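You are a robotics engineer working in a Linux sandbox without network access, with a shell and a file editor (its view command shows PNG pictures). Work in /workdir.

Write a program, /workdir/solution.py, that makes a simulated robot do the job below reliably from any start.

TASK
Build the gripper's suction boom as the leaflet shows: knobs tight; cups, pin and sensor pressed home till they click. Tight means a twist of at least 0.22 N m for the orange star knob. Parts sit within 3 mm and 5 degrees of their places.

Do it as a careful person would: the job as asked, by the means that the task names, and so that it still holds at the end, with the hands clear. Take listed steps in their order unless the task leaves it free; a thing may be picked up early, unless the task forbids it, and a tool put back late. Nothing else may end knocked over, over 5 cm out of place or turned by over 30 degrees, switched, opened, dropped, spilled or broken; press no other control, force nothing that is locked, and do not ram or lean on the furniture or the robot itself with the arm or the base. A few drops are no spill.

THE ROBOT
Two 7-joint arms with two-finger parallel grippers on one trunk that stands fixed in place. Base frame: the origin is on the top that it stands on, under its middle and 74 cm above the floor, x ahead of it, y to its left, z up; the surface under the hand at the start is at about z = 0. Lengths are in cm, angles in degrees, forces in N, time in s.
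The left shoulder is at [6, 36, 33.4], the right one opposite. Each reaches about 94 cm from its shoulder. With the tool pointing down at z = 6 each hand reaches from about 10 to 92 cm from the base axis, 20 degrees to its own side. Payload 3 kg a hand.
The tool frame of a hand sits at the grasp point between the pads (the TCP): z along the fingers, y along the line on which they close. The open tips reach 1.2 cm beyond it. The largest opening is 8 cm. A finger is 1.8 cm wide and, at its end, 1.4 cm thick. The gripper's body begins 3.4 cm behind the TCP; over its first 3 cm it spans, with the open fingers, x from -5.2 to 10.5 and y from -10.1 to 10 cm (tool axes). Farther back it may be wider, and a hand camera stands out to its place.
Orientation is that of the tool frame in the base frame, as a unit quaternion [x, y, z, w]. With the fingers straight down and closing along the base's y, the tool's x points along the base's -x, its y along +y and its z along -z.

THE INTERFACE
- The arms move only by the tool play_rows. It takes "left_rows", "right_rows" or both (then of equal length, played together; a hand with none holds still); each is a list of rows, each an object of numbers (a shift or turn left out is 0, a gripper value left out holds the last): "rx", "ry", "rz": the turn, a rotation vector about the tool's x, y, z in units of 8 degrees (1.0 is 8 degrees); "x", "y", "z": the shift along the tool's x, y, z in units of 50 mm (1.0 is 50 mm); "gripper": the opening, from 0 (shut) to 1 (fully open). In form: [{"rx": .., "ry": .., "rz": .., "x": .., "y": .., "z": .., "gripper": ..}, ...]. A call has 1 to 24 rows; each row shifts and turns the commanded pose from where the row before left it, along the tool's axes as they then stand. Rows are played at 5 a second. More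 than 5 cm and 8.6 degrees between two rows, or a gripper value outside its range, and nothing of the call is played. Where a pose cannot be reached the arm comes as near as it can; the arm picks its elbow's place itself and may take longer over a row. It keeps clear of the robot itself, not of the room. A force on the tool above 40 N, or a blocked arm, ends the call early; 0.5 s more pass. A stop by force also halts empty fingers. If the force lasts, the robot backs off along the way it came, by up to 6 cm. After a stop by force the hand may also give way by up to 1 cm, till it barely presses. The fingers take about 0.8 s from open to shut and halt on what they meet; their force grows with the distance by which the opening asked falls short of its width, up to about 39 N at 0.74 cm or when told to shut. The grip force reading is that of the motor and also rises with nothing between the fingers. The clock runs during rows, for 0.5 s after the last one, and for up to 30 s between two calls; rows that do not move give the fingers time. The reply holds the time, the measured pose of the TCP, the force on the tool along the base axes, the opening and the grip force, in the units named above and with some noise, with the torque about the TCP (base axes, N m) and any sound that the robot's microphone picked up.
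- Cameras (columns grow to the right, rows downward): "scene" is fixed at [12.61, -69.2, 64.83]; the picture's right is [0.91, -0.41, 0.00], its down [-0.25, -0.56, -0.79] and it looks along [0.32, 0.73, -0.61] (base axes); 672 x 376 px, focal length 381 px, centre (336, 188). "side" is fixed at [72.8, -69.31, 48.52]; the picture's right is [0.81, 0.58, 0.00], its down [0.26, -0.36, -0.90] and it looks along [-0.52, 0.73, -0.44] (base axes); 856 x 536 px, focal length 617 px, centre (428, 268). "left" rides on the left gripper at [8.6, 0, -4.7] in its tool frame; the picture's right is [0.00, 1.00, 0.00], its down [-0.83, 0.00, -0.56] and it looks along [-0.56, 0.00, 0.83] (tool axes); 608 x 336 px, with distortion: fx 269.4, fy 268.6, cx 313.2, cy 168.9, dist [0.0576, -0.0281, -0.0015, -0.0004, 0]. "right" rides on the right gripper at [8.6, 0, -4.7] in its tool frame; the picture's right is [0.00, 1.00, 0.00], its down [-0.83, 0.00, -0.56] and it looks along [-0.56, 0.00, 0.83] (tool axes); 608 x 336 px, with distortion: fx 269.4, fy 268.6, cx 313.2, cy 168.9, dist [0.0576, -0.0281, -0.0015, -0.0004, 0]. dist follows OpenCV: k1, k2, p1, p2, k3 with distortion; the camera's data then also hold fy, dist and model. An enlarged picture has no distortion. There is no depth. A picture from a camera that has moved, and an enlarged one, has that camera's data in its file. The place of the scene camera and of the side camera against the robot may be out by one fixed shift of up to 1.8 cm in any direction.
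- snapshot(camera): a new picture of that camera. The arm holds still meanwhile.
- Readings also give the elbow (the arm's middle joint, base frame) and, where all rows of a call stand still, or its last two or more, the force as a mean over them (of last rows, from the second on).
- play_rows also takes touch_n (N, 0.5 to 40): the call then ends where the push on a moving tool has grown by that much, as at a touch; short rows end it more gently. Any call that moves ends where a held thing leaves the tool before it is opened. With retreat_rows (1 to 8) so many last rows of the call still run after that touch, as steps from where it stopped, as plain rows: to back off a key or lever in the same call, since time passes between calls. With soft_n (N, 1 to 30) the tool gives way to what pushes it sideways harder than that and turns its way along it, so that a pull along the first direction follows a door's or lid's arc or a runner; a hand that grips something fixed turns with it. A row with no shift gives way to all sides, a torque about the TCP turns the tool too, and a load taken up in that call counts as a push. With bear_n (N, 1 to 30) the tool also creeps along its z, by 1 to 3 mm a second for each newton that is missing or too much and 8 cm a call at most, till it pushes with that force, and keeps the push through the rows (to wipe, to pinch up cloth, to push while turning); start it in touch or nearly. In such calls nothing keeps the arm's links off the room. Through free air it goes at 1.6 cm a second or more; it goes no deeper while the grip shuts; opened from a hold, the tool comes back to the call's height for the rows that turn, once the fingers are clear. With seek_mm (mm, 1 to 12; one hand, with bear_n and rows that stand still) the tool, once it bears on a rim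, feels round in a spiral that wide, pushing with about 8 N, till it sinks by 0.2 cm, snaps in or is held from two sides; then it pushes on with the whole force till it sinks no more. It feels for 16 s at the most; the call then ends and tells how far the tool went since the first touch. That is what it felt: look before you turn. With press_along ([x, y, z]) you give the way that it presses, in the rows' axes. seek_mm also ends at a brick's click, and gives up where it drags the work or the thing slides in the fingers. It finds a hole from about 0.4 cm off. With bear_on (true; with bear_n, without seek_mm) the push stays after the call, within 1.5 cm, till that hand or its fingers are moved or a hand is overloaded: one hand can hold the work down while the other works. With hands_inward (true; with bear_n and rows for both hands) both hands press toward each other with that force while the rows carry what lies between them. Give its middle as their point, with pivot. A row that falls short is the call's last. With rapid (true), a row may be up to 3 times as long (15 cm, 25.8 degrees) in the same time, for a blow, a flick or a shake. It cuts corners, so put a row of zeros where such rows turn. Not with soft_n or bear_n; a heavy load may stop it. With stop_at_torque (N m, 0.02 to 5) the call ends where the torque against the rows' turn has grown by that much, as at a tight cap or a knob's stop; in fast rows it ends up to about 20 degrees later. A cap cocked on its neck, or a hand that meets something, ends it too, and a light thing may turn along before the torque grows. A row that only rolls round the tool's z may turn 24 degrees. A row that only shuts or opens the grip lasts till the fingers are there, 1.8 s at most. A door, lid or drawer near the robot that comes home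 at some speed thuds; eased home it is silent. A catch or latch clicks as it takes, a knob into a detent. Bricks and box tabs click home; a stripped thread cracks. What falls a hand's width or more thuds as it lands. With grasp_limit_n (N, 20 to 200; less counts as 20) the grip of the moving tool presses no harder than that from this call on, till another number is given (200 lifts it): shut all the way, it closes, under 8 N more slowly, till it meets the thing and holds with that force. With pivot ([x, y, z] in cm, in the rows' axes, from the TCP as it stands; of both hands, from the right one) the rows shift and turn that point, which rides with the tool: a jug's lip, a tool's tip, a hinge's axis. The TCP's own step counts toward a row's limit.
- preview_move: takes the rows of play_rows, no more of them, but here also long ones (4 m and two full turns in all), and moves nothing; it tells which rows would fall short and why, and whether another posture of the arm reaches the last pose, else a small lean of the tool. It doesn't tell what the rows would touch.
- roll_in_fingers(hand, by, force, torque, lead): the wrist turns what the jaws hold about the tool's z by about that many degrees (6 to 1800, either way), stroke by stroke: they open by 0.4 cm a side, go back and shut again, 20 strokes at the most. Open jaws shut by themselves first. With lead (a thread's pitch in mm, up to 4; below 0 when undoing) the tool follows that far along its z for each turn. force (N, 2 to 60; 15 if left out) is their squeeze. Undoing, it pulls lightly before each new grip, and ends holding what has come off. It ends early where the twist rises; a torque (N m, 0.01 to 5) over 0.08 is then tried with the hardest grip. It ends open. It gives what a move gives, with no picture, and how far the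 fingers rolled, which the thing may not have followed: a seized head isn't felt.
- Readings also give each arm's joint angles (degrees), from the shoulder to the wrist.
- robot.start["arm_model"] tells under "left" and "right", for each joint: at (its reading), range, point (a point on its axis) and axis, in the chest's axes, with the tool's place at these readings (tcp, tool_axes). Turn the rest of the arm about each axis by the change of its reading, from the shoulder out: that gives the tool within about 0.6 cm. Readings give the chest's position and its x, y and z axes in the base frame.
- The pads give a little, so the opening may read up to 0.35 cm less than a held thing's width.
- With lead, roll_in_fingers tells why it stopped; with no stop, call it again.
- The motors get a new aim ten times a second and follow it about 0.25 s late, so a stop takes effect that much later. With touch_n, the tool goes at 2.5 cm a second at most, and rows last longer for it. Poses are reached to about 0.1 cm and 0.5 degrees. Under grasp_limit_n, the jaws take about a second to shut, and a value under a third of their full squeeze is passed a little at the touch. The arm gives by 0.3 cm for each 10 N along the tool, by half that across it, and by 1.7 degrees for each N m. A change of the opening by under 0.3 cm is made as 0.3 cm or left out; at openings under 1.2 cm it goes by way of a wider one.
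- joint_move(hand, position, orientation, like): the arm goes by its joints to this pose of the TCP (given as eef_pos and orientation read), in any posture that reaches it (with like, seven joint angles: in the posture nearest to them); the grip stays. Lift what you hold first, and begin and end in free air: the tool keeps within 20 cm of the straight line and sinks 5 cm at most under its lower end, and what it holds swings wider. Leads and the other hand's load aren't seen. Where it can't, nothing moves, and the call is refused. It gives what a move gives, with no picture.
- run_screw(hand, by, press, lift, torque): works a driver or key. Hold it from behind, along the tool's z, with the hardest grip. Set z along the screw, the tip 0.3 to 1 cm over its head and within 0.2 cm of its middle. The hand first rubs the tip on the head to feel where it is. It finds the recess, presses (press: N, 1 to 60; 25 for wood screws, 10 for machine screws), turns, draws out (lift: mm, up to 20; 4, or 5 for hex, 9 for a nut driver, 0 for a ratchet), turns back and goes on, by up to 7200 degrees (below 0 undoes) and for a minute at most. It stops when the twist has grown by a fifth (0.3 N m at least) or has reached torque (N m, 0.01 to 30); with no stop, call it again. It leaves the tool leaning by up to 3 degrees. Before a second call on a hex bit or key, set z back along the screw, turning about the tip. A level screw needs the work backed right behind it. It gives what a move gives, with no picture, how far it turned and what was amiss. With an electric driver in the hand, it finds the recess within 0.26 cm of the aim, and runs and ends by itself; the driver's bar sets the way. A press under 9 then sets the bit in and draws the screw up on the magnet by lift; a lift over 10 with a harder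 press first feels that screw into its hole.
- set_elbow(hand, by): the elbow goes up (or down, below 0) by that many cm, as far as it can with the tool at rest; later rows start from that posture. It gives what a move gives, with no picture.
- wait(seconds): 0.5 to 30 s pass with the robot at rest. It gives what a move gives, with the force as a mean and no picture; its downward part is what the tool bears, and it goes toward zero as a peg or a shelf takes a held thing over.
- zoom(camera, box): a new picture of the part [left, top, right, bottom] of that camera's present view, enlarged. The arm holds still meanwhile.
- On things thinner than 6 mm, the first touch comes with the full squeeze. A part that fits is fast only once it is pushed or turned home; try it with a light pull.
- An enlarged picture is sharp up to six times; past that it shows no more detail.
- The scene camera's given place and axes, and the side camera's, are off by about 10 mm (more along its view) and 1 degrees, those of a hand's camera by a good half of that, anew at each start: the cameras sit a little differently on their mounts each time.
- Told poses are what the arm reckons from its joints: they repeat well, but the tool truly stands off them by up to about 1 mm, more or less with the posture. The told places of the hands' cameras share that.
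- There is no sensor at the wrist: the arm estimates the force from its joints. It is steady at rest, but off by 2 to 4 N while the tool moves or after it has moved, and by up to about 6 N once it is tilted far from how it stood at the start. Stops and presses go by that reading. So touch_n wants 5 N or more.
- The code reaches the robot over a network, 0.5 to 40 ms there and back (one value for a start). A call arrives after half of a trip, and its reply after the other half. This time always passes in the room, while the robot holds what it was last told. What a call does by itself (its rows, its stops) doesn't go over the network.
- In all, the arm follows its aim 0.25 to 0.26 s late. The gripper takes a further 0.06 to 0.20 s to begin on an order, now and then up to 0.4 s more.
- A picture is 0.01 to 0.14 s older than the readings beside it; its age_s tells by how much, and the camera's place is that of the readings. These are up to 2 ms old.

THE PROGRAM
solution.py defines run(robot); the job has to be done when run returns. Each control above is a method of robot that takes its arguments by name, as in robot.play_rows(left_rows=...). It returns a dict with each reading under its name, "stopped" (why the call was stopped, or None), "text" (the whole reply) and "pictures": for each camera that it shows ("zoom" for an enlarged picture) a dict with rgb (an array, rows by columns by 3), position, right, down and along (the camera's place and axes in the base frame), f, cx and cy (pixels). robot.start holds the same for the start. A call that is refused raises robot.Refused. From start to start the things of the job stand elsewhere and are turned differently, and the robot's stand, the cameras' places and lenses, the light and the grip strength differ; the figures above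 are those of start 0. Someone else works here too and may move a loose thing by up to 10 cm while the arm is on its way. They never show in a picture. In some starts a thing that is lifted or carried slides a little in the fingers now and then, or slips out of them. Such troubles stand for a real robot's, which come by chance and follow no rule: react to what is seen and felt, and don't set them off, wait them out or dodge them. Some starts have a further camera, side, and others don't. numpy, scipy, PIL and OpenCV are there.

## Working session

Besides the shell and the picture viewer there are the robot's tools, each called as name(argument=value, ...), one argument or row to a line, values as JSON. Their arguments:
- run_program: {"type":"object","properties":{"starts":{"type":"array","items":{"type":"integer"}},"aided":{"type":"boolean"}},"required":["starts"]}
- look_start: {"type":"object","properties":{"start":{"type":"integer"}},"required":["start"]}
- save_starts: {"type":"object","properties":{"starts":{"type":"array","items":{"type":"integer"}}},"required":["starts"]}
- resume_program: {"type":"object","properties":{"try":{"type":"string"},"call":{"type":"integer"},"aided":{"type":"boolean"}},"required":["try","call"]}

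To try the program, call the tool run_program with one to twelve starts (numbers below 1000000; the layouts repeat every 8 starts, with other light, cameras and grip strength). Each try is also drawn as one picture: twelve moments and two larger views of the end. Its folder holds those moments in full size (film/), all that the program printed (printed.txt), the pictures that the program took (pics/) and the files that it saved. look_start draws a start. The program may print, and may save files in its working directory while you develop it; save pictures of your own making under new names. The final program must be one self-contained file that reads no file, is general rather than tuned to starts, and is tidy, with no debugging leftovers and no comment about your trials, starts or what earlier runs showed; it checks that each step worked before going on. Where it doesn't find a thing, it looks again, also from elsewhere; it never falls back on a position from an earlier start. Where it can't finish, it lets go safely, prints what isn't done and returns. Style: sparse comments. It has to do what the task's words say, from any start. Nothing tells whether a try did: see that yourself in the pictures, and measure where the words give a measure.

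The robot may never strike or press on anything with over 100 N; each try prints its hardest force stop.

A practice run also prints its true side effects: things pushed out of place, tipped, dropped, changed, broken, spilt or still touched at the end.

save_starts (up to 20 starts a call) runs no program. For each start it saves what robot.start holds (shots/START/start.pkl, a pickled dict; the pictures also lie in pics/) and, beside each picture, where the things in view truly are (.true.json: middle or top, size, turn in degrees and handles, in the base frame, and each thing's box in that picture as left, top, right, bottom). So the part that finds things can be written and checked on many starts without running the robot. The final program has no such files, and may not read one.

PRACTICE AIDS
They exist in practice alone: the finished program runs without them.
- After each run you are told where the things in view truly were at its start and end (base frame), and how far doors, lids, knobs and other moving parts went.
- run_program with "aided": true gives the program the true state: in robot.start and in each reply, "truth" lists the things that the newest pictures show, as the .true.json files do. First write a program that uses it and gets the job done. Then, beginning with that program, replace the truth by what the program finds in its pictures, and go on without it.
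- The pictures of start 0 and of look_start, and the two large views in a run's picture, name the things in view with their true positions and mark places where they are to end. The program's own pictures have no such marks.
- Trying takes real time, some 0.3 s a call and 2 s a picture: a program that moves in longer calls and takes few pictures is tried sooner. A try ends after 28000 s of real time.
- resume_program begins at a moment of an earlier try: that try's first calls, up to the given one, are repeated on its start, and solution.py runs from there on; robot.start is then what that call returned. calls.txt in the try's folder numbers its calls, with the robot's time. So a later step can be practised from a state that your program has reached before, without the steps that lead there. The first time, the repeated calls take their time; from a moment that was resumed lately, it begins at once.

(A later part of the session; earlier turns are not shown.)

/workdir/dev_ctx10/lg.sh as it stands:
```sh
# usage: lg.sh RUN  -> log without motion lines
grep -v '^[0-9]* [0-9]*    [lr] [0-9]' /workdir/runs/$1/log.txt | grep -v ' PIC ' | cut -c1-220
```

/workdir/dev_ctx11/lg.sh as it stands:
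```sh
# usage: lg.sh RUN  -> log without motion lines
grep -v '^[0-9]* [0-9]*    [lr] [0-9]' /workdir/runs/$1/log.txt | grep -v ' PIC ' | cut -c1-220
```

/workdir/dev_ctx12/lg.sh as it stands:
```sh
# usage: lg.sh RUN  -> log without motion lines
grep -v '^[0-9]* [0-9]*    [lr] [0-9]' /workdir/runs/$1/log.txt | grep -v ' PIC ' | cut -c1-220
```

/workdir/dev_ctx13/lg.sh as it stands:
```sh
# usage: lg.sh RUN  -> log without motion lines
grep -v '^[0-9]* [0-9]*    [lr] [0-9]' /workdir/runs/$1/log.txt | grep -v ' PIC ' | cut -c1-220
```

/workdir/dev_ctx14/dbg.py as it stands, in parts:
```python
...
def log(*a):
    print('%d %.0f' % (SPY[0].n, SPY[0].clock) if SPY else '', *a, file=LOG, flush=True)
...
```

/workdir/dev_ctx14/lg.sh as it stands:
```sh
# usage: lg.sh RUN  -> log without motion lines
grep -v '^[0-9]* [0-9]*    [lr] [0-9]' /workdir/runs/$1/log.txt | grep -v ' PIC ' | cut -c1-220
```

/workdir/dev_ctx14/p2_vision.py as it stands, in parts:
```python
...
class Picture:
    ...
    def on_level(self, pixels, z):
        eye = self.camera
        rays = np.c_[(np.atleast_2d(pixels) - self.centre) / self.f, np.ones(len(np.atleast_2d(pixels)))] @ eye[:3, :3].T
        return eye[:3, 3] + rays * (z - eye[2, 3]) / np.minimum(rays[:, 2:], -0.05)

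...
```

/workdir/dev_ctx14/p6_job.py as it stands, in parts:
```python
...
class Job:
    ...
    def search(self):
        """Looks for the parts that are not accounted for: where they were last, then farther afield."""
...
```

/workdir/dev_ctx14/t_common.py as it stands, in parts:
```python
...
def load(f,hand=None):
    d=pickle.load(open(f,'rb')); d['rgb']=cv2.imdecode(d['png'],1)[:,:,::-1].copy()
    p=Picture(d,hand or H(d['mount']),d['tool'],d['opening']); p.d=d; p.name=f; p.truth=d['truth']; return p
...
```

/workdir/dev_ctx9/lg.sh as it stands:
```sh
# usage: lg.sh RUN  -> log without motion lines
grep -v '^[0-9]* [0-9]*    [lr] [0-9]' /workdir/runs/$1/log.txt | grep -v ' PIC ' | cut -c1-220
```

View /workdir/tmp/v.png

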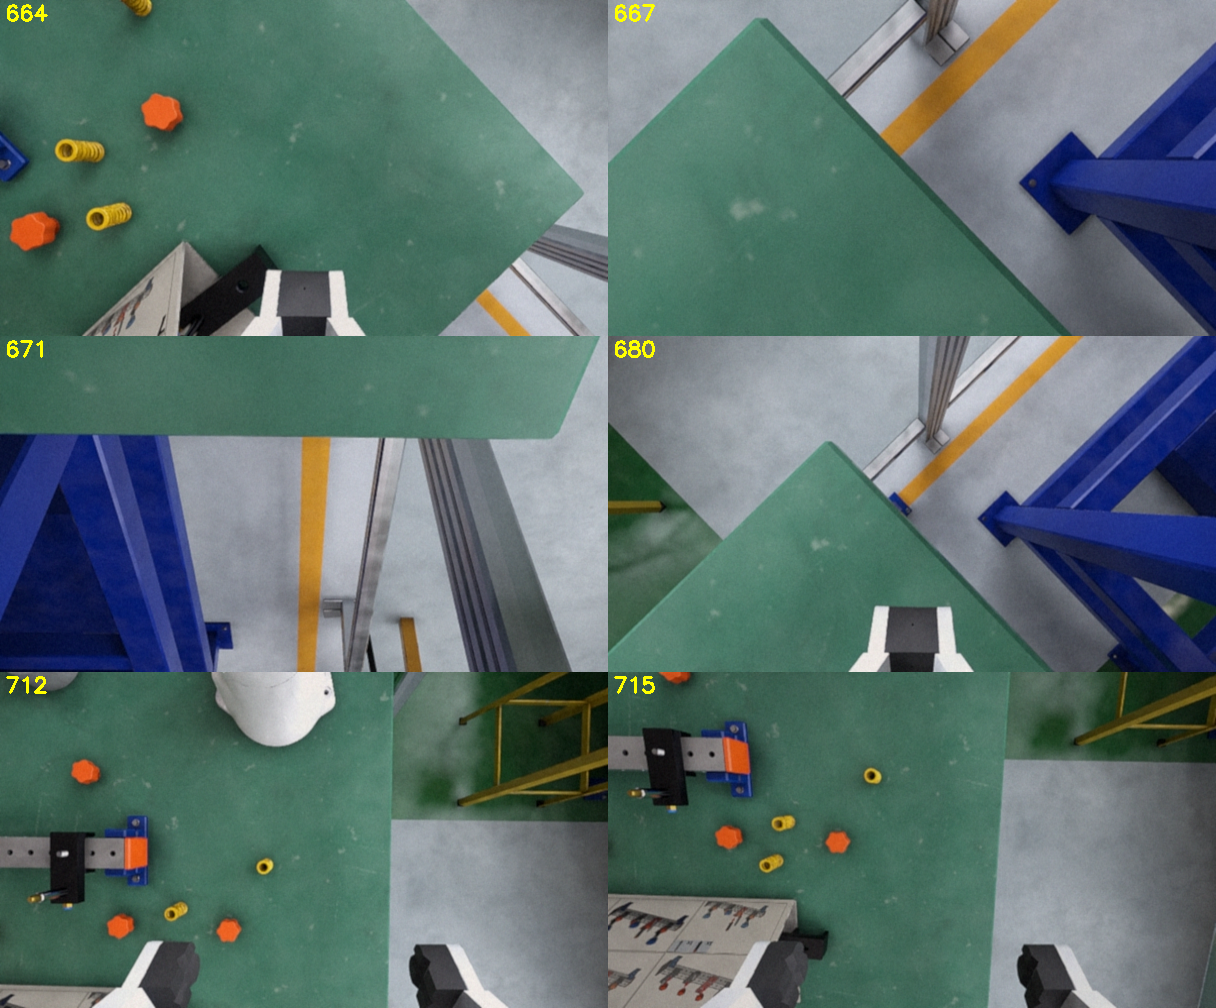

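```bash
cd /workdir && cat dev/t_common.py && cat dev/p5_plan.py
```

```text
import sys,pickle,glob,json,time
exec(open('dev/p1_geom.py').read()); exec(open('dev/p2_vision.py').read())
sys.path.insert(0,'dev')
from mont import mont
np.set_printoptions(precision=3,suppress=True,linewidth=170)
CAM_AX = np.array([[0, 1., 0], [-0.8266, 0, -0.5627], [-0.5627, 0, 0.8266]]).T
U,_,V=np.linalg.svd(CAM_AX); MOUNT=pose_of([8.58,0,-4.72],U@V)
class H:
    def __init__(s,m): s.mount=m
X=np.load('tmp/D0.npy'); H0={'left':H(MOUNT@twist(X[:6])),'right':H(MOUNT@twist(X[6:12]))}
def old(f,hand=None):
    p=pickle.load(open(f,'rb')); h=p['hand']
    C=np.c_[p['right'],p['down'],p['along']]; U,_,V=np.linalg.svd(C); C=U@V
    return Picture(p,hand or H0[h],pose_of(p['last'][h+'_eef_pos'],C@MOUNT[:3,:3].T),p['last'][h+'_opening'])
def draw(pic,things,others=(),z=2,col=(255,0,255),im=None):
    if im is None: im=cv2.resize((255*(pic.rgb[:,:,::-1]/255.)**.75).astype(np.uint8),None,fx=z,fy=z,interpolation=cv2.INTER_CUBIC)
    for th in things:
        t=Template(pic,[th],[o for o in [*things,*others] if o is not th])
        for u in pic.project(t.edges): cv2.circle(im,tuple(int(x) for x in ((u+.5)*z-.5)*16),20,col,-1,cv2.LINE_AA,4)
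    return im
def xyy(T): return np.r_[T[:3,3],np.degrees(np.arctan2(T[1,0],T[0,0]))]
def load(f,hand=None):
    d=pickle.load(open(f,'rb')); d['rgb']=cv2.imdecode(d['png'],1)[:,:,::-1].copy()
    p=Picture(d,hand or H(d['mount']),d['tool'],d['opening']); p.d=d; p.name=f; p.truth=d['truth']; return p
def bgr(p): return p.rgb[:,:,::-1].copy()
exec(open('dev/p3_motion.py').read()); exec(open('dev/p4_world.py').read())
VERB=[1]
def log(*a):
    if VERB[0]: print(*a)
KN={'black cup arm':'arm','yellow stem spring':'spring','red locator block':'block','blue bellows cup':'cup','tall locating pin':'pin','orange-tipped sensor':'sensor','orange star knob':'knob'}
def true_things(pics):
    T={}
    for p in pics:
        for t in p.truth:
            k=KN.get(t['name'])
            if not k: continue
            x,y,_=t['centre']; yaw=t['yaw']+90
            P=frame(x,y,t['foot_top_z'][0],yaw+(30 if k=='knob' else 0))@frame(-2.3 if k=='arm' else 0)
            T[(k,round(x),round(y))]=Thing(k,P)
    return list(T.values())
import re
def nums(s): return [float(x) for x in re.search(r'\[([^\]]*)\]',s).group(1).split()]
class W(World):
    def __init__(s,run,pics,skip=()):
        L=open('runs/%s/log.txt'%run).read().split('\n')
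        b=[float(x) for x in re.findall(r'\[([^\]]*)\]',[l for l in L if ' CAL ' in l][-1])[-1].split()]
        lf=nums([l for l in L if ' leaflet [' in l][-1]); rk=nums([l for l in L if ' rack [' in l][-1])
        s.boom=Thing('boom',frame(*b[:4])); s.leaflet=Thing('leaflet',frame(*lf[:4],30)); s.rack=Thing('rack',frame(*rk[:4]))
        s.fixed=[s.boom,s.leaflet,s.rack,Thing('pole',frame()),Thing('base',frame(6,36)),Thing('base',frame(6,-36))]
        s.fixed+=[Thing('strip',frame(*nums(l)[:2])) for l in L if ' cup [' in l and l.split()[2]=='cup' and l.endswith('True')]
        s.fitted=[];s.loose=[];s.blanks=[];s.phantoms=[];s.homes=[Thing(k,s.rack.pose@frame(u,0,.5)) for k in RODS for u in(-3,3)]; T={}
        for p in pics:
            for t in p.truth or []:
                k=KN.get(t['name'])
                if k and k not in skip and t['tilt']<3:
                    x,y,_=t['centre']
                    T[k,round(x),round(y)]=Thing(k,frame(x,y,t['foot_top_z'][0],t['yaw']+90+30*(k=='knob'))@frame(-2.3*(k=='arm')))
        for t in T.values(): (s.fitted if t.pose[2,3]>4 else s.loose).append(t)
def pics_before(run,call,n):
    return [load(f) for f in [f for f in sorted(glob.glob('runs/%s/p[0-9]*.pkl'%run)) if int(f[-8:-4])<=call][-n:]]

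# ---------------------------------------------------------------- planning

# A part is gripped at (u, 0, z) of its frame, where it has that width, with the hand turned by spin and tilted about
# the closing line. A skew lets the closing jaws swing the part round; stroke is the turn of one grip on a knob.
# A grip that is made up for a part as it lies has a hold instead: the tool's shift and turn in the part's frame.
Grasp = namedtuple('Grasp', 'u z width spin tilt skew stroke cost use roll hold', defaults=(0, None))
Plan = namedtuple('Plan', 'cost hand part grasp way seat final', defaults=(False,))
HANDLES = {'arm': [*((u, 0, 2.4) for u in (-1.7, 0, 1.7, 3.5, 5.2)), (0, 0, 0.3), (0, 0, 0.8), (5, 0, 4.4), (5, 0, 5.3)],
           'block': [*((1.7 * k, 0, 2.4) for k in range(-3, 4)), *((0, v, z) for v in (-1, 0, 1) for z in (0.3, 0.8))],
           **{kind: [(0, 0, z) for z in heights] for kind, heights in (
               ('knob', (0.2, 1.8, 2.4)), ('spring', (0.6, 1.65, 2.7)), ('cup', (0.6, 2.2, 2.7, 3.8)),
               ('sensor', (2.8, 4.4, 5.8, 7.0)), ('pin', (2.8, 4.4, 5.8, 7.0, 7.6, 8.1)))}}
ROUND = {'spring': (2.4, 1.95), 'cup': (2.5, 4.1), 'sensor': (5.9, 1.8), 'pin': (7.2, 1.4)}
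# The knob's width between the jaws, by how far these are turned off its hollows.
KNOB_WIDTHS = {0: 2.97, 10: 3.18, 20: 3.32, 30: 3.4}
HOVER = {'arm': 5.0, 'block': 5.0, 'knob': 3.0, 'spring': 5.8, 'cup': 2.6, 'sensor': 3.0, 'pin': 3.0}
APPROACH = 6.0
DETOUR = 1.0


@lru_cache(None)
def grasps(kind):
    """The grips on a part: those fit to mount it, those that only carry it, and fingertips that drag it."""
    result, spins = [], range(0, 360, 15)
    for tilt in (0, -12, 12, -24, 24, -35, 35, -45):
        if kind == 'block':
            result += [Grasp(u, 3.2 if abs(u) < 3 else 2.9, 3.6, spin, tilt, skew, 0, abs(u) / 8 + abs(skew) / 20, 'mount')
                       for u in np.linspace(-5.2, 5.2, 13).round(1) for spin in (0, 180) for skew in range(-48, 49, 8)
                       if abs(u) + abs(skew) / 19 < 5.3]
            result += [Grasp(u, 3.0, SHUT, spin, tilt, 0, 0, 3 + abs(u) / 4, 'drag', roll)
                       for u in (0, -1.9, 1.9) for spin in spins for roll in (0, -14, 14) if -30 < tilt <= 0]
        elif kind == 'knob':
            ways = [(2.8, 0, 0.5, 'carry'), (2.3, 0, 0, 'carry')]
            ways += [(2.3, stroke, cost + abs(tilt) / 10, 'mount') for stroke, cost in ((180, 0), (120, 0.4), (60, 1.4))
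                     if abs(tilt) < 30]
            result += [Grasp(0, z, KNOB_WIDTHS[abs(off)], spin + off, tilt, 0, stroke, cost + abs(off) / 15, use)
                       for spin in spins[::4] for off in (0, -10, 10, -20, 20) for z, stroke, cost, use in ways]
        elif kind == 'arm':
            result += [Grasp(5, 5.0, 1.2, spin, tilt, 0, 0, 0, 'carry' if spin else 'mount') for spin in spins]
        else:
            result += [Grasp(0, *ROUND[kind], spin, tilt, 0, 0, 0, 'mount') for spin in spins]
    return result


def tool_at(point, spin, tilt, roll):
    return frame(*point, spin, -tilt) @ twist([0, 0, 0, roll, 0, 0]) @ DOWN


def fingertips(pose):
    """The tool pose that has the shut fingers' lowest corner where the pose has the TCP."""
    low_x, low_y = np.sign(pose[2, :2].round(3))
    return pose @ frame(0.9 * low_x, (1.4 + SHUT / 2) * low_y, -1.2)


def made_up(part, tool, width, cost, use):
    hold = np.r_[carried(inverse(part.pose), tool[:3, 3]), turn_between(part.pose, tool)]
    return Grasp(0, 0, width, 0, 0, 0, 0, cost, use, 0, tuple(hold))


def fallen_grasps(part):
    """The grips on a fallen part: square ones that can turn it, and others that scoop it up as it comes."""
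    points = Thing(part.kind, part.pose).points(0.25)
    result = []
    for handle, spin, tilt, roll in product(HANDLES[part.kind], range(0, 360, 15),
                                            (-54, -45, -40, -33, -24, -12, 0, 10, 18, 25, 32), (0, -14, 14)):
        pose = tool_at(carried(part.pose, handle), heading_of(part.pose) + spin, tilt, roll)
        line = np.abs(pose[:3, 1] @ part.pose[:3, :3])
        across = line[2] < 0.1 and (part.kind not in ('arm', 'block') or handle[2] > 3)
        square = not roll and (across or line.max() > 0.995)
        lowest = points[:, 2].min() + 0.22 + np.abs(pose[2, :3]) @ (0.9, 3.0, 1.2)
        for lift in (0, 0.45, 0.9) if square else (0, 0.6) if tilt in (-45, -24, 0, 18) else ():
            tool = shifted(pose, z=max(0, lowest - pose[2, 3]) + lift)
            x, y, z = carried(inverse(tool), points).T
            pad = (np.abs(x) < 0.9) & (z > -1) & (z < 1.2)
            heart = pad & ((np.abs(x) < 0.6) & (z < 0.6) if square else z < 0.7)
            if heart.sum() > 5 and 0.8 < np.ptp(y[pad]) < min(np.ptp(y[heart]) + 0.08, FULL_OPENING - 1.2):
                tool = tool @ frame(0, (y[pad].min() + y[pad].max()) / 2)
                slant = -tool[:3, 2] @ part.pose[:3, 2]
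                cost = 2 * lift + 0.15 * math.dist(tool[:3, 3], part.middle()) + (0 if square else 3 + 3 * (1 - line.max()))
                if square and part.kind in RODS and slant > 0.37 and handle[2] > 4:
                    result.append(made_up(part, tool, np.ptp(y[pad]), cost + 3 * (0.7 - slant), 'mount'))
                else:
                    result.append(made_up(part, tool, np.ptp(y[pad]), cost, 'carry' if square else 'scoop'))
    return result


@lru_cache(None)
def final_grasps(kind):
    """The grips that mount a part from the table."""
    return [grasp for grasp in (fallen_grasps(rests(kind)[0]) if kind in RODS else grasps(kind))
            if grasp.use == 'mount' and not grasp.skew]


@lru_cache(50000)
def held_at(grasp):
    if grasp.hold:
        return twist(grasp.hold)
    pose = tool_at((grasp.u, 0, grasp.z), grasp.spin, grasp.tilt, grasp.roll)
    return fingertips(pose) if grasp.use == 'drag' else pose


def swung(pose, grasp, share=1.0):
    """The part's pose once the jaws have swung it by that share of the skew."""
    return pose @ frame(grasp.u, yaw=share * grasp.skew) @ frame(-grasp.u) if grasp.skew else pose


def pick_pose(pose, grasp):
    return swung(pose, grasp) @ held_at(grasp)


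def wide(kind, grasp, picking=False):
    """The opening with which the fingers go round the part."""
    skew = math.radians(abs(grasp.skew)) * picking
    width = (grasp.width + 2 * math.sin(skew)) / math.cos(skew)
    return width if grasp.use == 'drag' else min(FULL_OPENING, width + {'cup': 2.2, 'knob': 1.2}.get(kind, 1.4))


def crowding(spare):
    return math.inf if spare < 0 else 2.5 * max(0.0, 0.8 - spare) + 15 * max(0.0, 0.2 - spare)


@lru_cache(None)
def alone(kind):
    return Obstacles([Thing(kind, frame(z=50))])


@lru_cache(None)
def slips_on(kind, grasp, way):
    """Whether the open hand, coming from that direction in the part's frame, keeps clear of the part itself."""
    poses = [shifted(pick_pose(frame(z=50), grasp), *np.multiply(way, d)) for d in (0, 1, 2, 4, 6)]
    if grasp.hold and alone(kind).room(poses[:1], grasp.width) < -0.3:
        return False
    return alone(kind).room(poses, wide(kind, grasp, True)) > -0.15


def pick_cost(hand, part, grasp, around):
    """The cost of taking the part with this grasp, and the direction in which the hand comes and goes."""
    pose, opening = pick_pose(part.pose, grasp), wide(part.kind, grasp, True)
    cost = crowding(hand.room(around, [pose], opening))
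    if cost == math.inf:
        return cost, None
    seated = part.points()[:, 2].min() > 0.3
    least = min(0.3, around.beside(part, [part.pose])) - 0.1
    if grasp.skew and around.beside(part, [swung(part.pose, grasp, k / 4) for k in range(1, 5)]) < least:
        return math.inf, None
    ways = [(0, UP)] + [(0.3, -pose[:3, 2])] * (lean(pose) > 5 and not seated)
    ways += [(1.5, levelled(pose)[:3, :3] @ (side, 0, 0.08)) for side in (-1, 1) if grasp.hold and not seated]
    for extra, way in ways:
        motions = [frame(*way * d) for d in (0.7, 1.5, 2.5, 4, APPROACH)]
        motions = np.array(motions + [shifted(motions[-1], z=z) for z in (3, 6)])
        total = max(cost, crowding(hand.room(around, motions @ pose, opening)))
        if total < math.inf and (seated or around.beside(part, motions @ swung(part.pose, grasp)) >= least):
            if grasp.use == 'drag' or slips_on(part.kind, grasp, tuple(np.round(way @ part.pose[:3, :3], 1))):
                return total + extra + hand.strain(motions[4] @ pose) / 2, way
    return math.inf, None


def place_poses(kind, grasp, seat, mounting):
    pose = seat @ held_at(grasp)
    poses = [shifted(pose, z=z) for z in (HOVER[kind] if mounting else 3.0, 1.5, 0)]
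    return poses + [seat @ frame(yaw=-yaw) @ held_at(grasp) for yaw in range(15, grasp.stroke * mounting + 1, 15)]


def place_cost(hand, kind, grasp, seat, around):
    """The cost of mounting a part on the seat with this grasp, and the seat turned as suits the hand best."""
    options = []
    for turn in (0,) if SYMMETRY.get(kind) == 360 else range(0, 360, 15):
        turned = seat @ frame(yaw=turn)
        poses = place_poses(kind, grasp, turned, True)
        options.append((max(hand.strain(pose) for pose in poses), turned, poses))
    best = (math.inf, seat)
    for strain, turned, poses in sorted(options, key=lambda option: option[0]):
        if strain >= best[0]:
            break
        cost = strain + 0.4 * crowding(hand.room(around, poses, wide(kind, grasp)) + 0.1)
        if cost < best[0]:
            best = (cost, turned)
    return best


def turnings(part, grasp):
    """Poses over the origin in which the grasp can leave a fallen part, with their costs and the turns still needed."""
    hold, options = held_at(grasp), []
    tools = [part.pose @ hold] if grasp.use == 'scoop' else [tool_at((0, 0, 0), 0, tilt, 0) for tilt in range(-66, 33, 3)]
    for tool in tools:
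        held = Thing(part.kind, tool @ inverse(hold))
        off, turns, rest = nearest_rest(held)
        if off < (45 if turns else {'block': 32, 'arm': 26}.get(part.kind, 20)) or grasp.use == 'scoop':
            options.append((15 * turns + off / (20 if turns else 8) + lean(tool) / 30, turns, held, rest))
    for cost, turns, held, rest in sorted(options, key=lambda option: option[0]):
        pose = grounded(held.moved(frame(yaw=-heading_of(rest.pose)))).pose
        if alone(part.kind).room([pose @ hold], wide(part.kind, grasp)) > 0.05:
            yield cost, turns, pose


def anywhere(*_):
    return 0, frame()


def plans(hands, part, around, placing, choice, final=False):
    """Ways to take the part and set it down, the cheapest first; placing(hand, grasp) rates the latter."""
    options = []
    for grasp in choice:
        pose = pick_pose(part.pose, grasp)
        if pose[2, 2] < -0.55:
            options += [(hand.strain(pose) + lean(pose) / 30 + grasp.cost, hand, grasp, None) for hand in hands]
    queue = [(option[0], k, *option[1:]) for k, option in enumerate(options)]
    heapq.heapify(queue)
    while queue and queue[0][0] < math.inf:
        cost, k, hand, grasp, plan = heapq.heappop(queue)
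        if plan:
            yield plan
            continue
        extra, way = pick_cost(hand, part, grasp, around)
        if extra < math.inf:
            alike = grasp._replace(skew=0, cost=0, spin=grasp.spin * (SYMMETRY.get(part.kind) == 360))
            more, seat = placing(hand, alike)
< truncated lines 279-315 >
...n(cost, detour), seat

        return DETOUR + cheapest(plans(self.hands, self.part.at(pose), self.later, placing, final_grasps(self.part.kind)))

    def freedom(self, places):
        """How far each of the places on the table is from any other thing."""
        things = list({*self.around.things, *self.later.things})
        return distance(things, places[:, None] * (1, 1, 0) + np.outer((1, 4, 7, 10), UP), 20.0).min(1)

    @cached_property
    def places(self):
        """Free places on the table with the cost of going there; a fallen part needs more room."""
        part, standing = self.part, upright(self.part)
        grid = np.mgrid[-18:21:2, -34:41:2, 0:1] if standing else np.mgrid[-18:27:2, -48:47:2, 0:1]
        grid = carried(self.boom.pose, grid.reshape(3, -1).T)
        free = self.freedom(grid) - 1 - np.abs(rests(part.kind)[0].points()[:, :2]).max()
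        away = np.linalg.norm(grid - part.pose[:3, 3], axis=1)
        costs = np.where((free > 1.5) & (away > 2), away / 20 + 0.4 * np.maximum(0, (5 if standing else 11) - free), math.inf)
        chosen, (count, spacing) = [], (8, 6) if standing else (18, 9)
        for k in np.argsort(costs)[:np.isfinite(costs).sum()]:
            if len(chosen) < count and all(math.dist(grid[k], place) > spacing for _, place in chosen):
                chosen.append((costs[k], grid[k]))
        return chosen

    @cached_property
    def spots(self):
        """Frames on the table for the part as it is wanted, and the cost of getting there and on to the seat."""
        part, result = self.part, []
        ready = rests(part.kind)[0].pose if part.kind in RODS else frame()
        for (cost, place), turn in product(self.places, range(0, 360, 30)):
            if turn == 0 or part.kind in LONG:
                onward = self.onward(frame(*place, turn) @ ready, math.inf if upright(part) else 25.0)
            result.append((cost + onward, frame(*place, turn)))
        return sorted(result, key=lambda spot: spot[0])

    @cached_property
    def stopovers(self):
        """Frames on the table for the part as it lies, and the cost of getting there and of turning it then."""
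        lying = grounded(self.part.moved(frame(yaw=-heading_of(self.part.pose))))
        turning = [grasp for grasp in self.choice if grasp.use == 'carry'
                   and any(turns < nearest_rest(lying)[1] for _, turns, _ in self.turnings(grasp))]
        spots = [(cost, frame(*place, turn)) for (cost, place), turn in product(self.places, range(0, 360, 30))]
        return [(cost + min(14, cheapest(plans(self.hands, lying.moved(spot), self.around, anywhere, turning))), spot)
                for cost, spot in spots]

    @cached_property
    def slides(self):
        """Poses to which the part can be dragged, and the cost of getting there and on to the seat."""
        part, result = self.part, []
        least = min(0.4, self.around.beside(part, [part.pose])) - 0.1
        for length, heading in product((1.5, 3, 4.5, 6, 8), range(0, 360, 20)):
            goal = shifted(part.pose, *carried(frame(yaw=heading_of(part.pose) + heading), (length, 0, 0)))
            if self.around.beside(part, between(part.pose, goal, 0.7)) >= least:
                result.append((length / 8 + self.onward(goal, 5.0), goal))
        return sorted(result, key=lambda spot: spot[0])

    def goals(self, grasp):
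        if grasp.use == 'drag':
            return self.slides
        if not grasp.hold:
            return [] if self.part.kind in RODS else self.spots
        return sorted(((cost + more, spot @ pose) for more, turns, pose in self.turnings(grasp)
                       for cost, spot in (self.stopovers if turns and self.part.kind not in RODS else self.spots)),
                      key=lambda goal: goal[0])

    def placing(self, hand, grasp):
        best = (math.inf, None)
        for cost, goal in self.goals(grasp):
            if cost >= best[0]:
                break
            if grasp.use == 'drag':
                poses = [pose @ held_at(grasp) for pose in (*between(self.part.pose, goal, 1.5), shifted(goal, z=3))]
            else:
                poses = place_poses(self.part.kind, grasp, goal, False)
                poses += [poses[-1] @ frame(z=-5)] * bool(grasp.hold)
            cost += max(map(hand.strain, poses))
            if cost < best[0]:
                cost += crowding(hand.room(self.around, poses, wide(self.part.kind, grasp)))
            if cost < best[0]:
                best = (cost, goal)
        return best

    def indirect(self, hands):
        return plans(hands, self.part, self.around, lru_cache(None)(self.placing), [] if self.staying else self.choice)


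# ---------------------------------------------------------------- pushing a part into the open

Sweep = namedtuple('Sweep', 'gain hand poses outcome')
# What pushes is taken as a row of balls of this radius.
BALL = 0.8
FINGER_BALLS = np.array([(0, y, z) for y in (-0.7, 0.7) for z in np.linspace(0.4, -1.6, 5)])


def shoved(part, balls, strokes):
    """The part's poses at each step while each set of balls goes through its stroke; it stays where they would ride over it."""
    middle = part.middle()
    inertia = ((part.points() - middle)[:, :2] ** 2).sum(1).mean()
    poses, sound, result = np.tile(frame(*middle), (len(balls), 1, 1)), True, []
    for share in np.linspace(0, 1, 31):
        local = (balls + share * strokes[:, None] - poses[:, None, :3, 3]) @ poses[:, :3, :3]
        nearest = local[np.arange(len(local)), distance([part], local + middle, 1.0).argmin(1)]
        here, *beside = distance([part], nearest + middle + 0.05 * np.eye(4, 3, -1)[:, None], 1.0)
        push = (here - beside).T / 0.05
        sound &= (here > BALL) | (push[:, 2] > -0.62)
        lever = np.cross(nearest, push)[:, 2] / inertia
        amount = sound * np.maximum(0, BALL - here) / (1 + lever ** 2 * inertia)
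        motions = np.tile(np.eye(4), (len(balls), 1, 1))
        motions[:, :3, :3] = Rotation.from_rotvec(np.outer(amount * lever, UP)).as_matrix()
        motions[:, :2, 3] = amount[:, None] * push[:, :2]
        poses = poses @ motions
        result.append(poses @ frame(*-middle) @ part.pose)
    return np.array(result)


class Broom:
    """The shut fingers, or a rod held in a grasp, as a means to push a part."""

    def __init__(self, hands, world, part, tool=None, grasp=None):
        self.hands, self.world, self.part = hands, world, part
        self.everything, self.others = world.around(tool), world.around(tool, part)
        self.held = [Thing(tool.kind, inverse(held_at(grasp)))] if tool else []
        self.opening = grasp.width if tool else SHUT
        self.balls = carried(self.held[0].pose, np.outer(np.linspace(0.7, 6.1, 10), UP)) if tool else FINGER_BALLS
        self.way_in = lru_cache(None)(self.find_way_in)

    def free(self, hand, around, poses):
        poses = np.array(poses)
        return (max(map(hand.strain, poses)) < 8 and hand.room(around, poses, self.opening) > 0.1
                and all(around.spare(thing.pieces, poses @ thing.pose, 0.2) > 0.2 for thing in self.held))

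    def openness(self, poses):
        """How far the part lies out from the boom and from other things, and how much headroom there is beside it."""
        boom = self.world.boom.pose
        ends = np.array(bounds(self.part.pieces)) * ((1, 0, 0) if self.part.kind in ('arm', 'block') else UP)
        points = np.linspace(*ends, 3) @ poses[..., :3, :3].swapaxes(-1, -2) + poses[..., None, :3, 3]
        middles = points[..., 1, :]
        u, v, _ = np.moveaxis(carried(inverse(boom), points), -1, 0)
        aside = np.minimum(np.abs(u), 13)
        porch = np.stack([np.sign(u) * np.maximum(aside, 9), v, 0 * v + 7.6], -1)[..., 1, :]
        room = distance(self.others.things, np.array([middles * (1, 1, 0) + UP, carried(boom, porch)]), 7.0)
        reach = np.min([np.linalg.norm(middles[..., :2] - hand.shoulder[:2], axis=-1) for hand in self.world.hands], 0)
        return (aside.max(-1) + aside[..., 1] + room.sum(0) + np.minimum(reach, 24)) / 3

    @cached_property
    def starts(self):
        """Free poses low down beside the part, each with the hand that suits it."""
        rng, starts = np.random.default_rng(), []
        bodies = (*fingers(np.eye(4), self.opening), Thing('', np.eye(4), BODY), *self.held)
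        solid = np.vstack([body.points(1.0) for body in bodies])
        for spot in rng.choice(self.part.points(), 12000) + rng.normal(0, 1.8, (12000, 3)):
            start = tool_at((0, 0, 0), rng.uniform(0, 360), rng.uniform(-54, 32), rng.normal(0, 8))
            lowest = min(carried(start, self.balls), key=lambda ball: ball[2])
            start = shifted(start, *(spot - lowest)[:2], 0.55 - carried(start, solid)[:, 2].min())
            hand = min(self.hands, key=lambda hand: hand.strain(start))
            if len(starts) < 600 and self.free(hand, self.everything, [start]):
                starts.append((hand, start))
        return starts

    def find_way_in(self, k):
        """The pose in free air from which the start with that number is reached in a straight line, or None."""
        hand, start = self.starts[k]
        ahead = levelled(start)[:3, 0]
        for direction in (UP, -start[:3, 2], *((start @ thing.pose)[:3, 2] for thing in self.held), ahead, -ahead):
            way = [shifted(start, *direction * d) for d in range(1, 9)]
            if self.free(hand, self.everything, way + [shifted(way[-1], z=z) for z in (2, 4, 6, 9)]):
                return way[-1]
        return None

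    def sweeps(self):
        """Strokes that get the part more into the open even if they are a little off, the best first."""
        if not self.starts:
            return
        part, others = self.part, self.others
        numbers, strokes = map(np.array, zip(*product(range(len(self.starts)),
                                                      [9 * frame(yaw=yaw)[:3, 0] for yaw in range(0, 360, 20)])))
        balls = np.array([carried(start, self.balls) for _, start in self.starts])[numbers]
        outcomes = np.array([shoved(part, balls + miss * np.cross(strokes, UP)[:, None], strokes)[::5]
                             for miss in (-0.025, 0.025)])
        gains = self.openness(outcomes).min(0) - self.openness(part.pose)
        least = min(0.2, others.beside(part, [part.pose])) - 0.1
        for sixths, n in np.argwhere(gains > 0.4)[np.argsort(-gains[gains > 0.4], kind='stable')]:
            (hand, start), outer = self.starts[numbers[n]], self.way_in(numbers[n])
            end = shifted(start, *strokes[n] * sixths / 6)
            if (outer is not None and self.free(hand, others, [end]) and self.free(hand, others, between(start, end, 1.0))
                    and others.beside(part, outcomes[0, 1:sixths + 1, n]) > least):
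                yield Sweep(gains[sixths, n], hand, (outer, start, end), outcomes[0, sixths, n])


# ---------------------------------------------------------------- ways through the room

def way_out(hand, around):
    """The nearby pose toward which the hand has most room."""
    ends = [shifted(hand.aim, *way * 4) for way in (-hand.aim[:3, 2], *np.eye(3), *-np.eye(3)[:2])]
    return max(ends, key=lambda end: sum(min(1, hand.room(around, [pose], hand.opening)) for pose in between(hand.aim, end, 0.5)))


def easier_posture(hand, around):
    """Joint angles nearby, with their pose, at which the hand has more room or the arm is less cramped; or None."""
    start, (low, high) = hand.joints, hand.model['range'].T
    tool, points, _ = hand.linkage(start)
    limit = max(hand.elbow_limit - 2, points[3, 1] + 0.1)

    def pose_at(joints):
        return hand.linkage(joints)[0] @ inverse(tool) @ hand.aim

    def spare(postures):
        return hand.room_with_load(around, [pose_at(joints) for joints in postures], hand.opening)

    def ease(joints):
        twisted = abs(joints[2]) + abs(joints[4]) + 2 * max(0, 25 - joints[5])
        return 2 * min(1.5, spare([joints])) - min(9, hand.strain(pose_at(joints))) - twisted / 25

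    options = np.clip(start + np.random.default_rng().normal(0, 6, (300, 7)), low + 3, high - 3)
    for score, joints in sorted(((ease(joints), joints) for joints in options), key=lambda option: -option[0]):
        if score < ease(start) + 0.8:
            break
        if spare(np.linspace(start, joints, 16)) > min(0.6, spare([start])) - 0.1 and hand.linkage(joints)[1][3, 1] < limit:
            return joints, pose_at(joints)
    return None


def route(hand, goal, around, opening):
    """Poses by which the hand and its load get to the goal clear of the things, low down if that can be; or None."""
    start, rng = hand.aim, np.random.default_rng()

    def spare(poses):
        return hand.room_with_load(around, poses, opening)

    floors = [(end, min(spare([end]), 0.3) - 0.1) for end in (start, goal)]

    def margin(pose):
        return min(1.2, *(floor + 0.25 * max(math.dist(pose[:2, 3], end[:2, 3]), np.linalg.norm(turn_between(pose, end)) / 8)
                          for end, floor in floors))

    def clear(a, b):
        poses = through([a, *hand.arc(a, b)], 1.5)
        chunks = [poses[first:first + 2] for first in range(0, len(poses), 2)]
        return (max(map(hand.strain, poses[:-1]), default=0) < max(hand.strain(a), hand.strain(b)) + 2
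                and all(spare(some) >= min(map(margin, some)) for some in chunks[::2] + chunks[1::2]))

    def stations(end, scatter):
        """Poses near one end through which the way may lead, with their costs."""
        for lift in (0, 3, 6, 10, 15, 22):
            for _ in range(8 if scatter else 1):
                change = scatter * rng.normal(size=6) * rng.integers(2, size=6)
                place = hand.polar(end) + change * (4, 7, 0, 25, 10, 10)
                place[2] = max(start[2, 3], goal[2, 3]) + lift
                station = hand.eased(hand.from_polar(*place)) if scatter or lift else hand.from_polar(*place)
                if hand.strain(station) < math.inf and clear(*((end, station) if end is start else (station, end))):
                    if not scatter or end is goal or hand.reaches(hand.arc(start, station)):
                        yield lift + np.abs(change).sum() + hand.strain(station), station

    def ways():
        if clear(start, goal):
            yield [start, goal]
        for scatter in (0, 1, 2):
            pairs = sorted(product(list(stations(start, scatter)), list(stations(goal, scatter))),
                           key=lambda pair: pair[0][0] + pair[1][0])
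            yield from islice(([start, a, b, goal] for (_, a), (_, b) in pairs[:150] if clear(a, b)), 10)

    for way in ways():
        poses = [pose for a, b in zip(way, way[1:]) if not np.allclose(a, b, atol=0.01) for pose in hand.arc(a, b)] or [goal]
        if hand.reaches(poses):
            return poses
    log('NO ROUTE', dump((hand.side, start, goal, hand.load, around.things, opening)))
    return None
```

```bash
cd /workdir && python -c "
import cv2,numpy as np
a=cv2.imread('start0/pics/000_side.png'); print(a.shape)
b=cv2.imread('runs/050_start93/film/11_6198s.png'); print(b.shape)
h=536
b=cv2.resize(b,(int(b.shape[1]*h/b.shape[0]),h))
cv2.imwrite('tmp/v.png',np.hstack([a[:,300:],b[:,300:]]))"
```

```text
(536, 856, 3)
(400, 640, 3)
```

View /workdir/tmp/v.png

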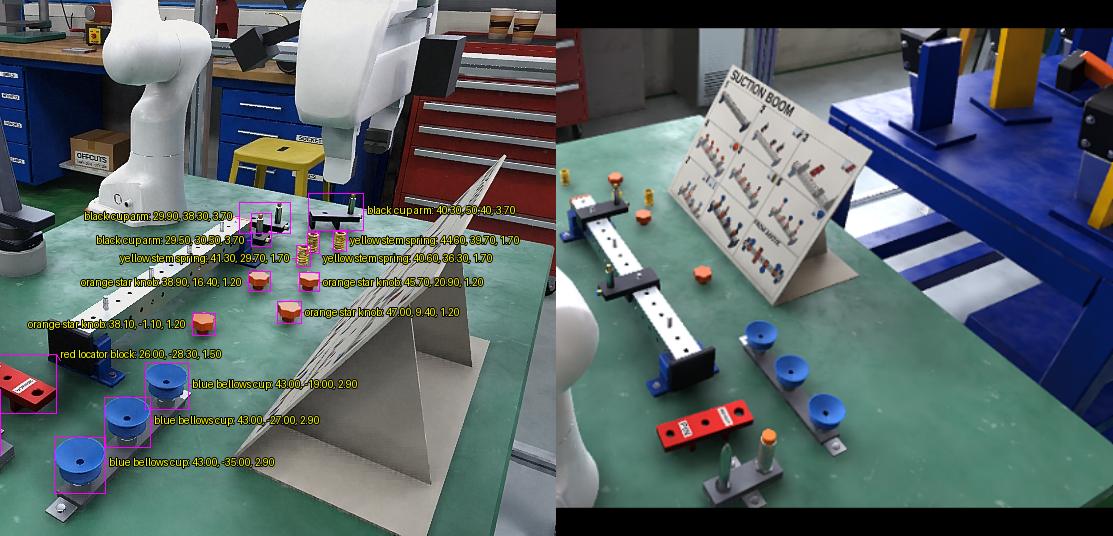

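```bash
cd /workdir && cat > dev/t42.py <<'EOF'
exec(open('dev/t_common.py').read())
c=json.load(open('start0/pics/000_side.json')); print(c)
P=np.array(c['position']); R=np.c_[c['right'],c['down'],c['along']]
def lev(u,v,z):
    d=R@np.array([(u-c['cx'])/c['f'],(v-c['cy'])/c['f'],1]); return P+d*(z-P[2])/d[2]
for n,(u,v) in dict(front=(538,452),farback=(790,343),back=(728,535),rib1=(730,484),rib2=(772,367),rib1front=(596,412),edge1=(792,535),edge2=(851,275)).items(): print(n,lev(u,v,0.3))
for n,pts in {664:[(583,192),(408,0),(440,335)],712:[(393,0),(388,335)],671:[(0,99),(552,102)]}.items():
    p=load('runs/050_start93/p%04d.pkl'%n); s=p.rgb.shape[1]/608
    print(n,p.on_level(np.array(pts)*s,0))
EOF
python dev/t42.py; grep -h "leaflet \[" runs/050_start*/log.txt | cut -c1-70;  grep -h "CAL left" runs/050_start*/log.txt | sed 's/.*\] \[/[/'
```

```text
{'position': [72.8, -69.31, 48.52], 'right': [0.8145, 0.5802, 0.0], 'down': [0.2553, -0.3584, -0.898], 'along': [-0.521, 0.7314, -0.44], 'f': 616.6, 'cx': 428.0, 'cy': 268.0, 'age_s': 0.044}
front [ 52.4   -19.729   0.3  ]
farback [71.767 20.983  0.3  ]
back [ 71.976 -19.365   0.3  ]
rib1 [ 70.714 -12.435   0.3  ]
rib2 [70.687 13.031  0.3  ]
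rib1front [55.028 -9.507  0.3  ]
edge1 [ 76.894 -15.862   0.3  ]
edge2 [77.155 51.226  0.3  ]
664 [[77.622 54.488  0.   ]
 [50.46  54.94   0.   ]
 [78.055 33.258  0.   ]]
712 [[ 1.107 54.816  0.   ]
 [55.675 54.925  0.   ]]
671 [[77.795 32.887  0.   ]
 [77.659 54.654  0.   ]]
28 30 leaflet [50.99 -6.83  0.3  -0.1  30.  ] (0.47315857219783697, 0.
28 29 leaflet [54.77 15.3   0.3  -2.54 30.  ] (0.5632947075233031, 0.9
28 29 leaflet [54.22 -2.28  0.3   0.41 30.  ] (0.45633771264321915, 0.
28 29 leaflet [45.59 21.    0.3   3.54 30.  ] (0.4645816489044889, 0.9
28 30 leaflet [50.62 -1.94  0.3   8.7  30.  ] (0.49419949076441805, 0.
29 30 leaflet [50.46 15.65  0.3   1.1  30.  ] (0.4895468939001821, 0.9
28 29 leaflet [51.38 11.9   0.3  12.   30.  ] (0.4342157154675298, 0.9
28 29 leaflet [51.45 -0.27  0.3  -1.73 30.  ] (0.614936589122125, 0.96
[29.98 -6.98  0.   -0.01  0.  ]
[29.99  2.96  0.   -0.02  0.  ]
[29.96  2.97  0.    0.01  0.  ]
[25.01 17.99  0.    0.03  0.  ]
[30.03  2.98 -0.   -0.02  0.  ]
[29.99 12.95  0.   -0.08  0.  ]
[30.02  8.02  0.    0.03  0.  ]
[29.99 -7.01  0.   -0.01  0.  ]
```

```bash
cd /workdir && sh dev/lg.sh 050_start91 | awk '$1>720 && $1<1060' | grep -v "LAST\|NOTE\|EXAMINE\|SWING" | cut -c1-200; cat > dev/t43.py <<'EOF'
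import sys,glob,re,numpy as np,collections
S=collections.defaultdict(list)
for f in sorted(glob.glob('runs/%s_start*/log.txt'%sys.argv[1])):
    kind=None
    for l in open(f):
        w=l.split()
        if len(w)>3 and w[2]=='PLAN': pl=w[3]+' '+w[5]
        if len(w)>3 and w[2]=='NOTE': kind=pl; top=0; t0=float(w[1]); z0=last[2]; at=last
        m=re.search(r'^\d+ \d+    [lr] \d+ .*?\[([-\d., ]+)\] yaw',l)
        if m:
            last=[float(x) for x in m.group(1).split(',')]
            if kind: top=max(top,last[2]-z0)
        if kind and len(w)>2 and (w[2] in('HOLD','TROUBLE') or (m and 'touch_n' in l)):
            S[kind].append((round(top,1),float(w[1])-t0)); kind=None
for k,v in sorted(S.items()): print(k,len(v),np.percentile([a for a,b in v],[10,50,75,90,100]).round(1),np.percentile([b for a,b in v],[50,90]))
EOF
python dev/t43.py 050
```

```text
725 1224 PLAN knob left mount 4.74 [  0.     2.3    3.18  10.   -12.     0.    60.     3.27] mount 0 lean 12 12 [0. 0. 1.] [  29.97   -3.53    8.2  -130.02    0.  ]
737 1239 TROUBLE the left hand was stopped: stopped in row 15 (left hand): the held thing left the tool; the commanded pose is now the measured one
743 1244 LEADS knob [(0.85, [49.2, -7.4, 1.0], 0), (0.76, [48.8, -6.7, 1.2], 0), (0.54, [48.9, -6.6, 1.5], 90), (0.49, [48.7, -7.0, 1.4], 58)]
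750 1254 RECOGNISE knob [49.18 -7.25  1.04] [-22.14 180.  ] [ 0.51  0.96 50.55]
750 1254 ENTER knob [49.18 -7.25  1.04] None False
761 1287 PLAN knob right stage 37.8 [0.   0.   1.78 0.   0.   0.   0.   1.13] carry [  0.     0.    -0.25   0.    -0.   165.  ] lean 0 51 [0. 0. 1.] [ 56.43 -34.19   2.76  36.94 129.  ]
785 1334 RECOGNISE knob [ 54.9  -35.46   1.04] [-10.72 180.  ] [ 0.5   0.97 57.3 ]
785 1334 ENTER knob [ 54.9  -35.46   1.04] None False
791 1357 PLAN knob right stage 34.25 [0.   0.   3.07 0.   0.   0.   0.   0.09] carry [  0.    -0.     0.71  18.82 -10.87 118.84] lean 18 45 [0. 0. 1.] [ 56.51 -34.06   2.58 -15.31 117.  ]
815 1405 RECOGNISE knob [ 55.41 -36.75   1.04] [  0.38 180.  ] [ 0.49  0.97 59.85]
815 1405 ENTER knob [ 55.41 -36.75   1.04] None False
821 1430 PLAN knob right stage 34.31 [0.   0.   3.07 0.   0.   0.   0.   0.09] carry [  0.     0.     0.71  18.82 -10.87 118.84] lean 18 45 [0. 0. 1.] [ 56.51 -34.06   2.58 -15.31 117.  ]
849 1482 RECOGNISE knob [ 54.43 -36.4    1.04] [ 19.85 180.  ] [ 0.49  0.96 60.45]
849 1482 ENTER knob [ 54.43 -36.4    1.04] None False
855 1506 PLAN knob right stage 34.33 [0.   0.   3.38 0.   0.   0.   0.   0.1 ] carry [ -0.    -0.     0.63 -51.72  13.86 142.09] lean 40 21 [0. 0. 1.] [ 54.93 -35.64   2.48 -19.98 119.  ]
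892 1569 RECOGNISE knob [ 57.14 -34.2    1.04] [124.24 180.  ] [ 0.5   0.96 58.2 ]
892 1569 ENTER knob [ 57.14 -34.2    1.04] None False
898 1593 PLAN knob right stage 34.3 [0.   0.   3.07 0.   0.   0.   0.   0.09] carry [   0.     -0.      0.71  -18.82  -10.87 -118.84] lean 18 45 [0. 0. 1.] [ 56.51 -34.06   2.58 135.31 117.  ]
922 1641 RECOGNISE knob [ 56.04 -36.68   1.04] [-39.72 180.  ] [ 0.5   0.97 59.1 ]
922 1641 ENTER knob [ 56.04 -36.68   1.04] None False
928 1663 PLAN knob right stage 34.32 [0.  0.  3.4 0.  0.  0.  0.  0.1] carry [  0.     0.     0.63 -31.3   31.3   85.99] lean 40 21 [0. 0. 1.] [ 54.93 -35.64   2.48 -60.   119.  ]
964 1722 RECOGNISE knob [ 54.28 -36.28   1.42] [121.64  58.  ] [ 0.38  1.   41.85]
964 1722 ENTER knob [ 54.28 -36.28   1.42] None False
970 1734 PLAN knob right stage 4.96 [0.   0.   3.4  0.   0.   0.   0.   0.16] carry [  0.     0.     2.4  107.91 107.91 -32.99] lean 24 24 [0. 0. 1.] [ 55.81 -35.27   0.1  150.    10.  ]
1001 1775 RECOGNISE knob [ 55.88 -35.2    1.25] [154.3   0. ] [ 0.64  1.   26.7 ]
1001 1775 ENTER knob [ 55.88 -35.2    1.25] None False
1010 1788 PLAN knob right mount 1.6 [  0.     2.3    2.97 240.     0.     0.    60.     1.4 ] mount 0 lean 0 0 [0. 0. 1.] [ 29.96  -3.48   8.2  -59.99   0.  ]
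1020 1801 TROUBLE the right hand was stopped: stopped in row 4 (right hand): the held thing left the tool; the commanded pose is now the measured one
1026 1806 LEADS knob [(0.8, [55.9, -35.2, 1.2], 0), (0.74, [55.9, -35.2, 1.0], 0), (0.63, [55.8, -35.3, 1.4], 58)]
1032 1811 RECOGNISE knob [ 55.89 -35.19   1.25] [-25.69   0.  ] [ 0.65  1.   27.15]
1032 1811 ENTER knob [ 55.89 -35.19   1.25] None False
1045 1829 PLAN knob right mount 1.71 [  0.     2.3    2.97 120.     0.     0.    60.     1.4 ] mount 0 lean 0 0 [0. 0. 1.] [29.96 -3.5   8.2  60.03  0.  ]
1059 1848 HOLD knob [ 0.54  0.92 58.65] [-0.    0.   -0.23] [-0.13 -0.18 -0.  ] [ 0.55  0.92 58.95]
arm mount 27 [10.2 10.4 14.3 15.2 21.4] [11. 14.]
arm stage 15 [5.9 6.  6.  6.1 6.6] [ 6.  10.2]
block mount 7 [10.1 10.2 10.2 10.2 10.3] [9.  9.4]
block stage 1 [12.4 12.4 12.4 12.4 12.4] [21. 21.]
cup mount 21 [13.3 13.4 13.4 13.5 13.5] [ 9. 11.]
knob mount 31 [11.2 11.2 11.2 12.2 14.1] [ 9. 14.]
knob stage 29 [ 5.9  6.   6.1  9.2 28. ] [ 8.  10.2]
pin mount 7 [20.6 23.3 23.4 23.9 24.7] [13. 16.]
pin stage 7 [ 6.   6.9  8.8 11.  12.8] [14.  15.4]
sensor mount 8 [ 9.5 11.  15.8 17.9 19.4] [10.  13.3]
spring mount 23 [14.  14.  14.  14.1 16.8] [ 9. 11.]
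spring stage 2 [ 6.6  9.  10.5 11.4 12. ] [11.5 13.5]
```

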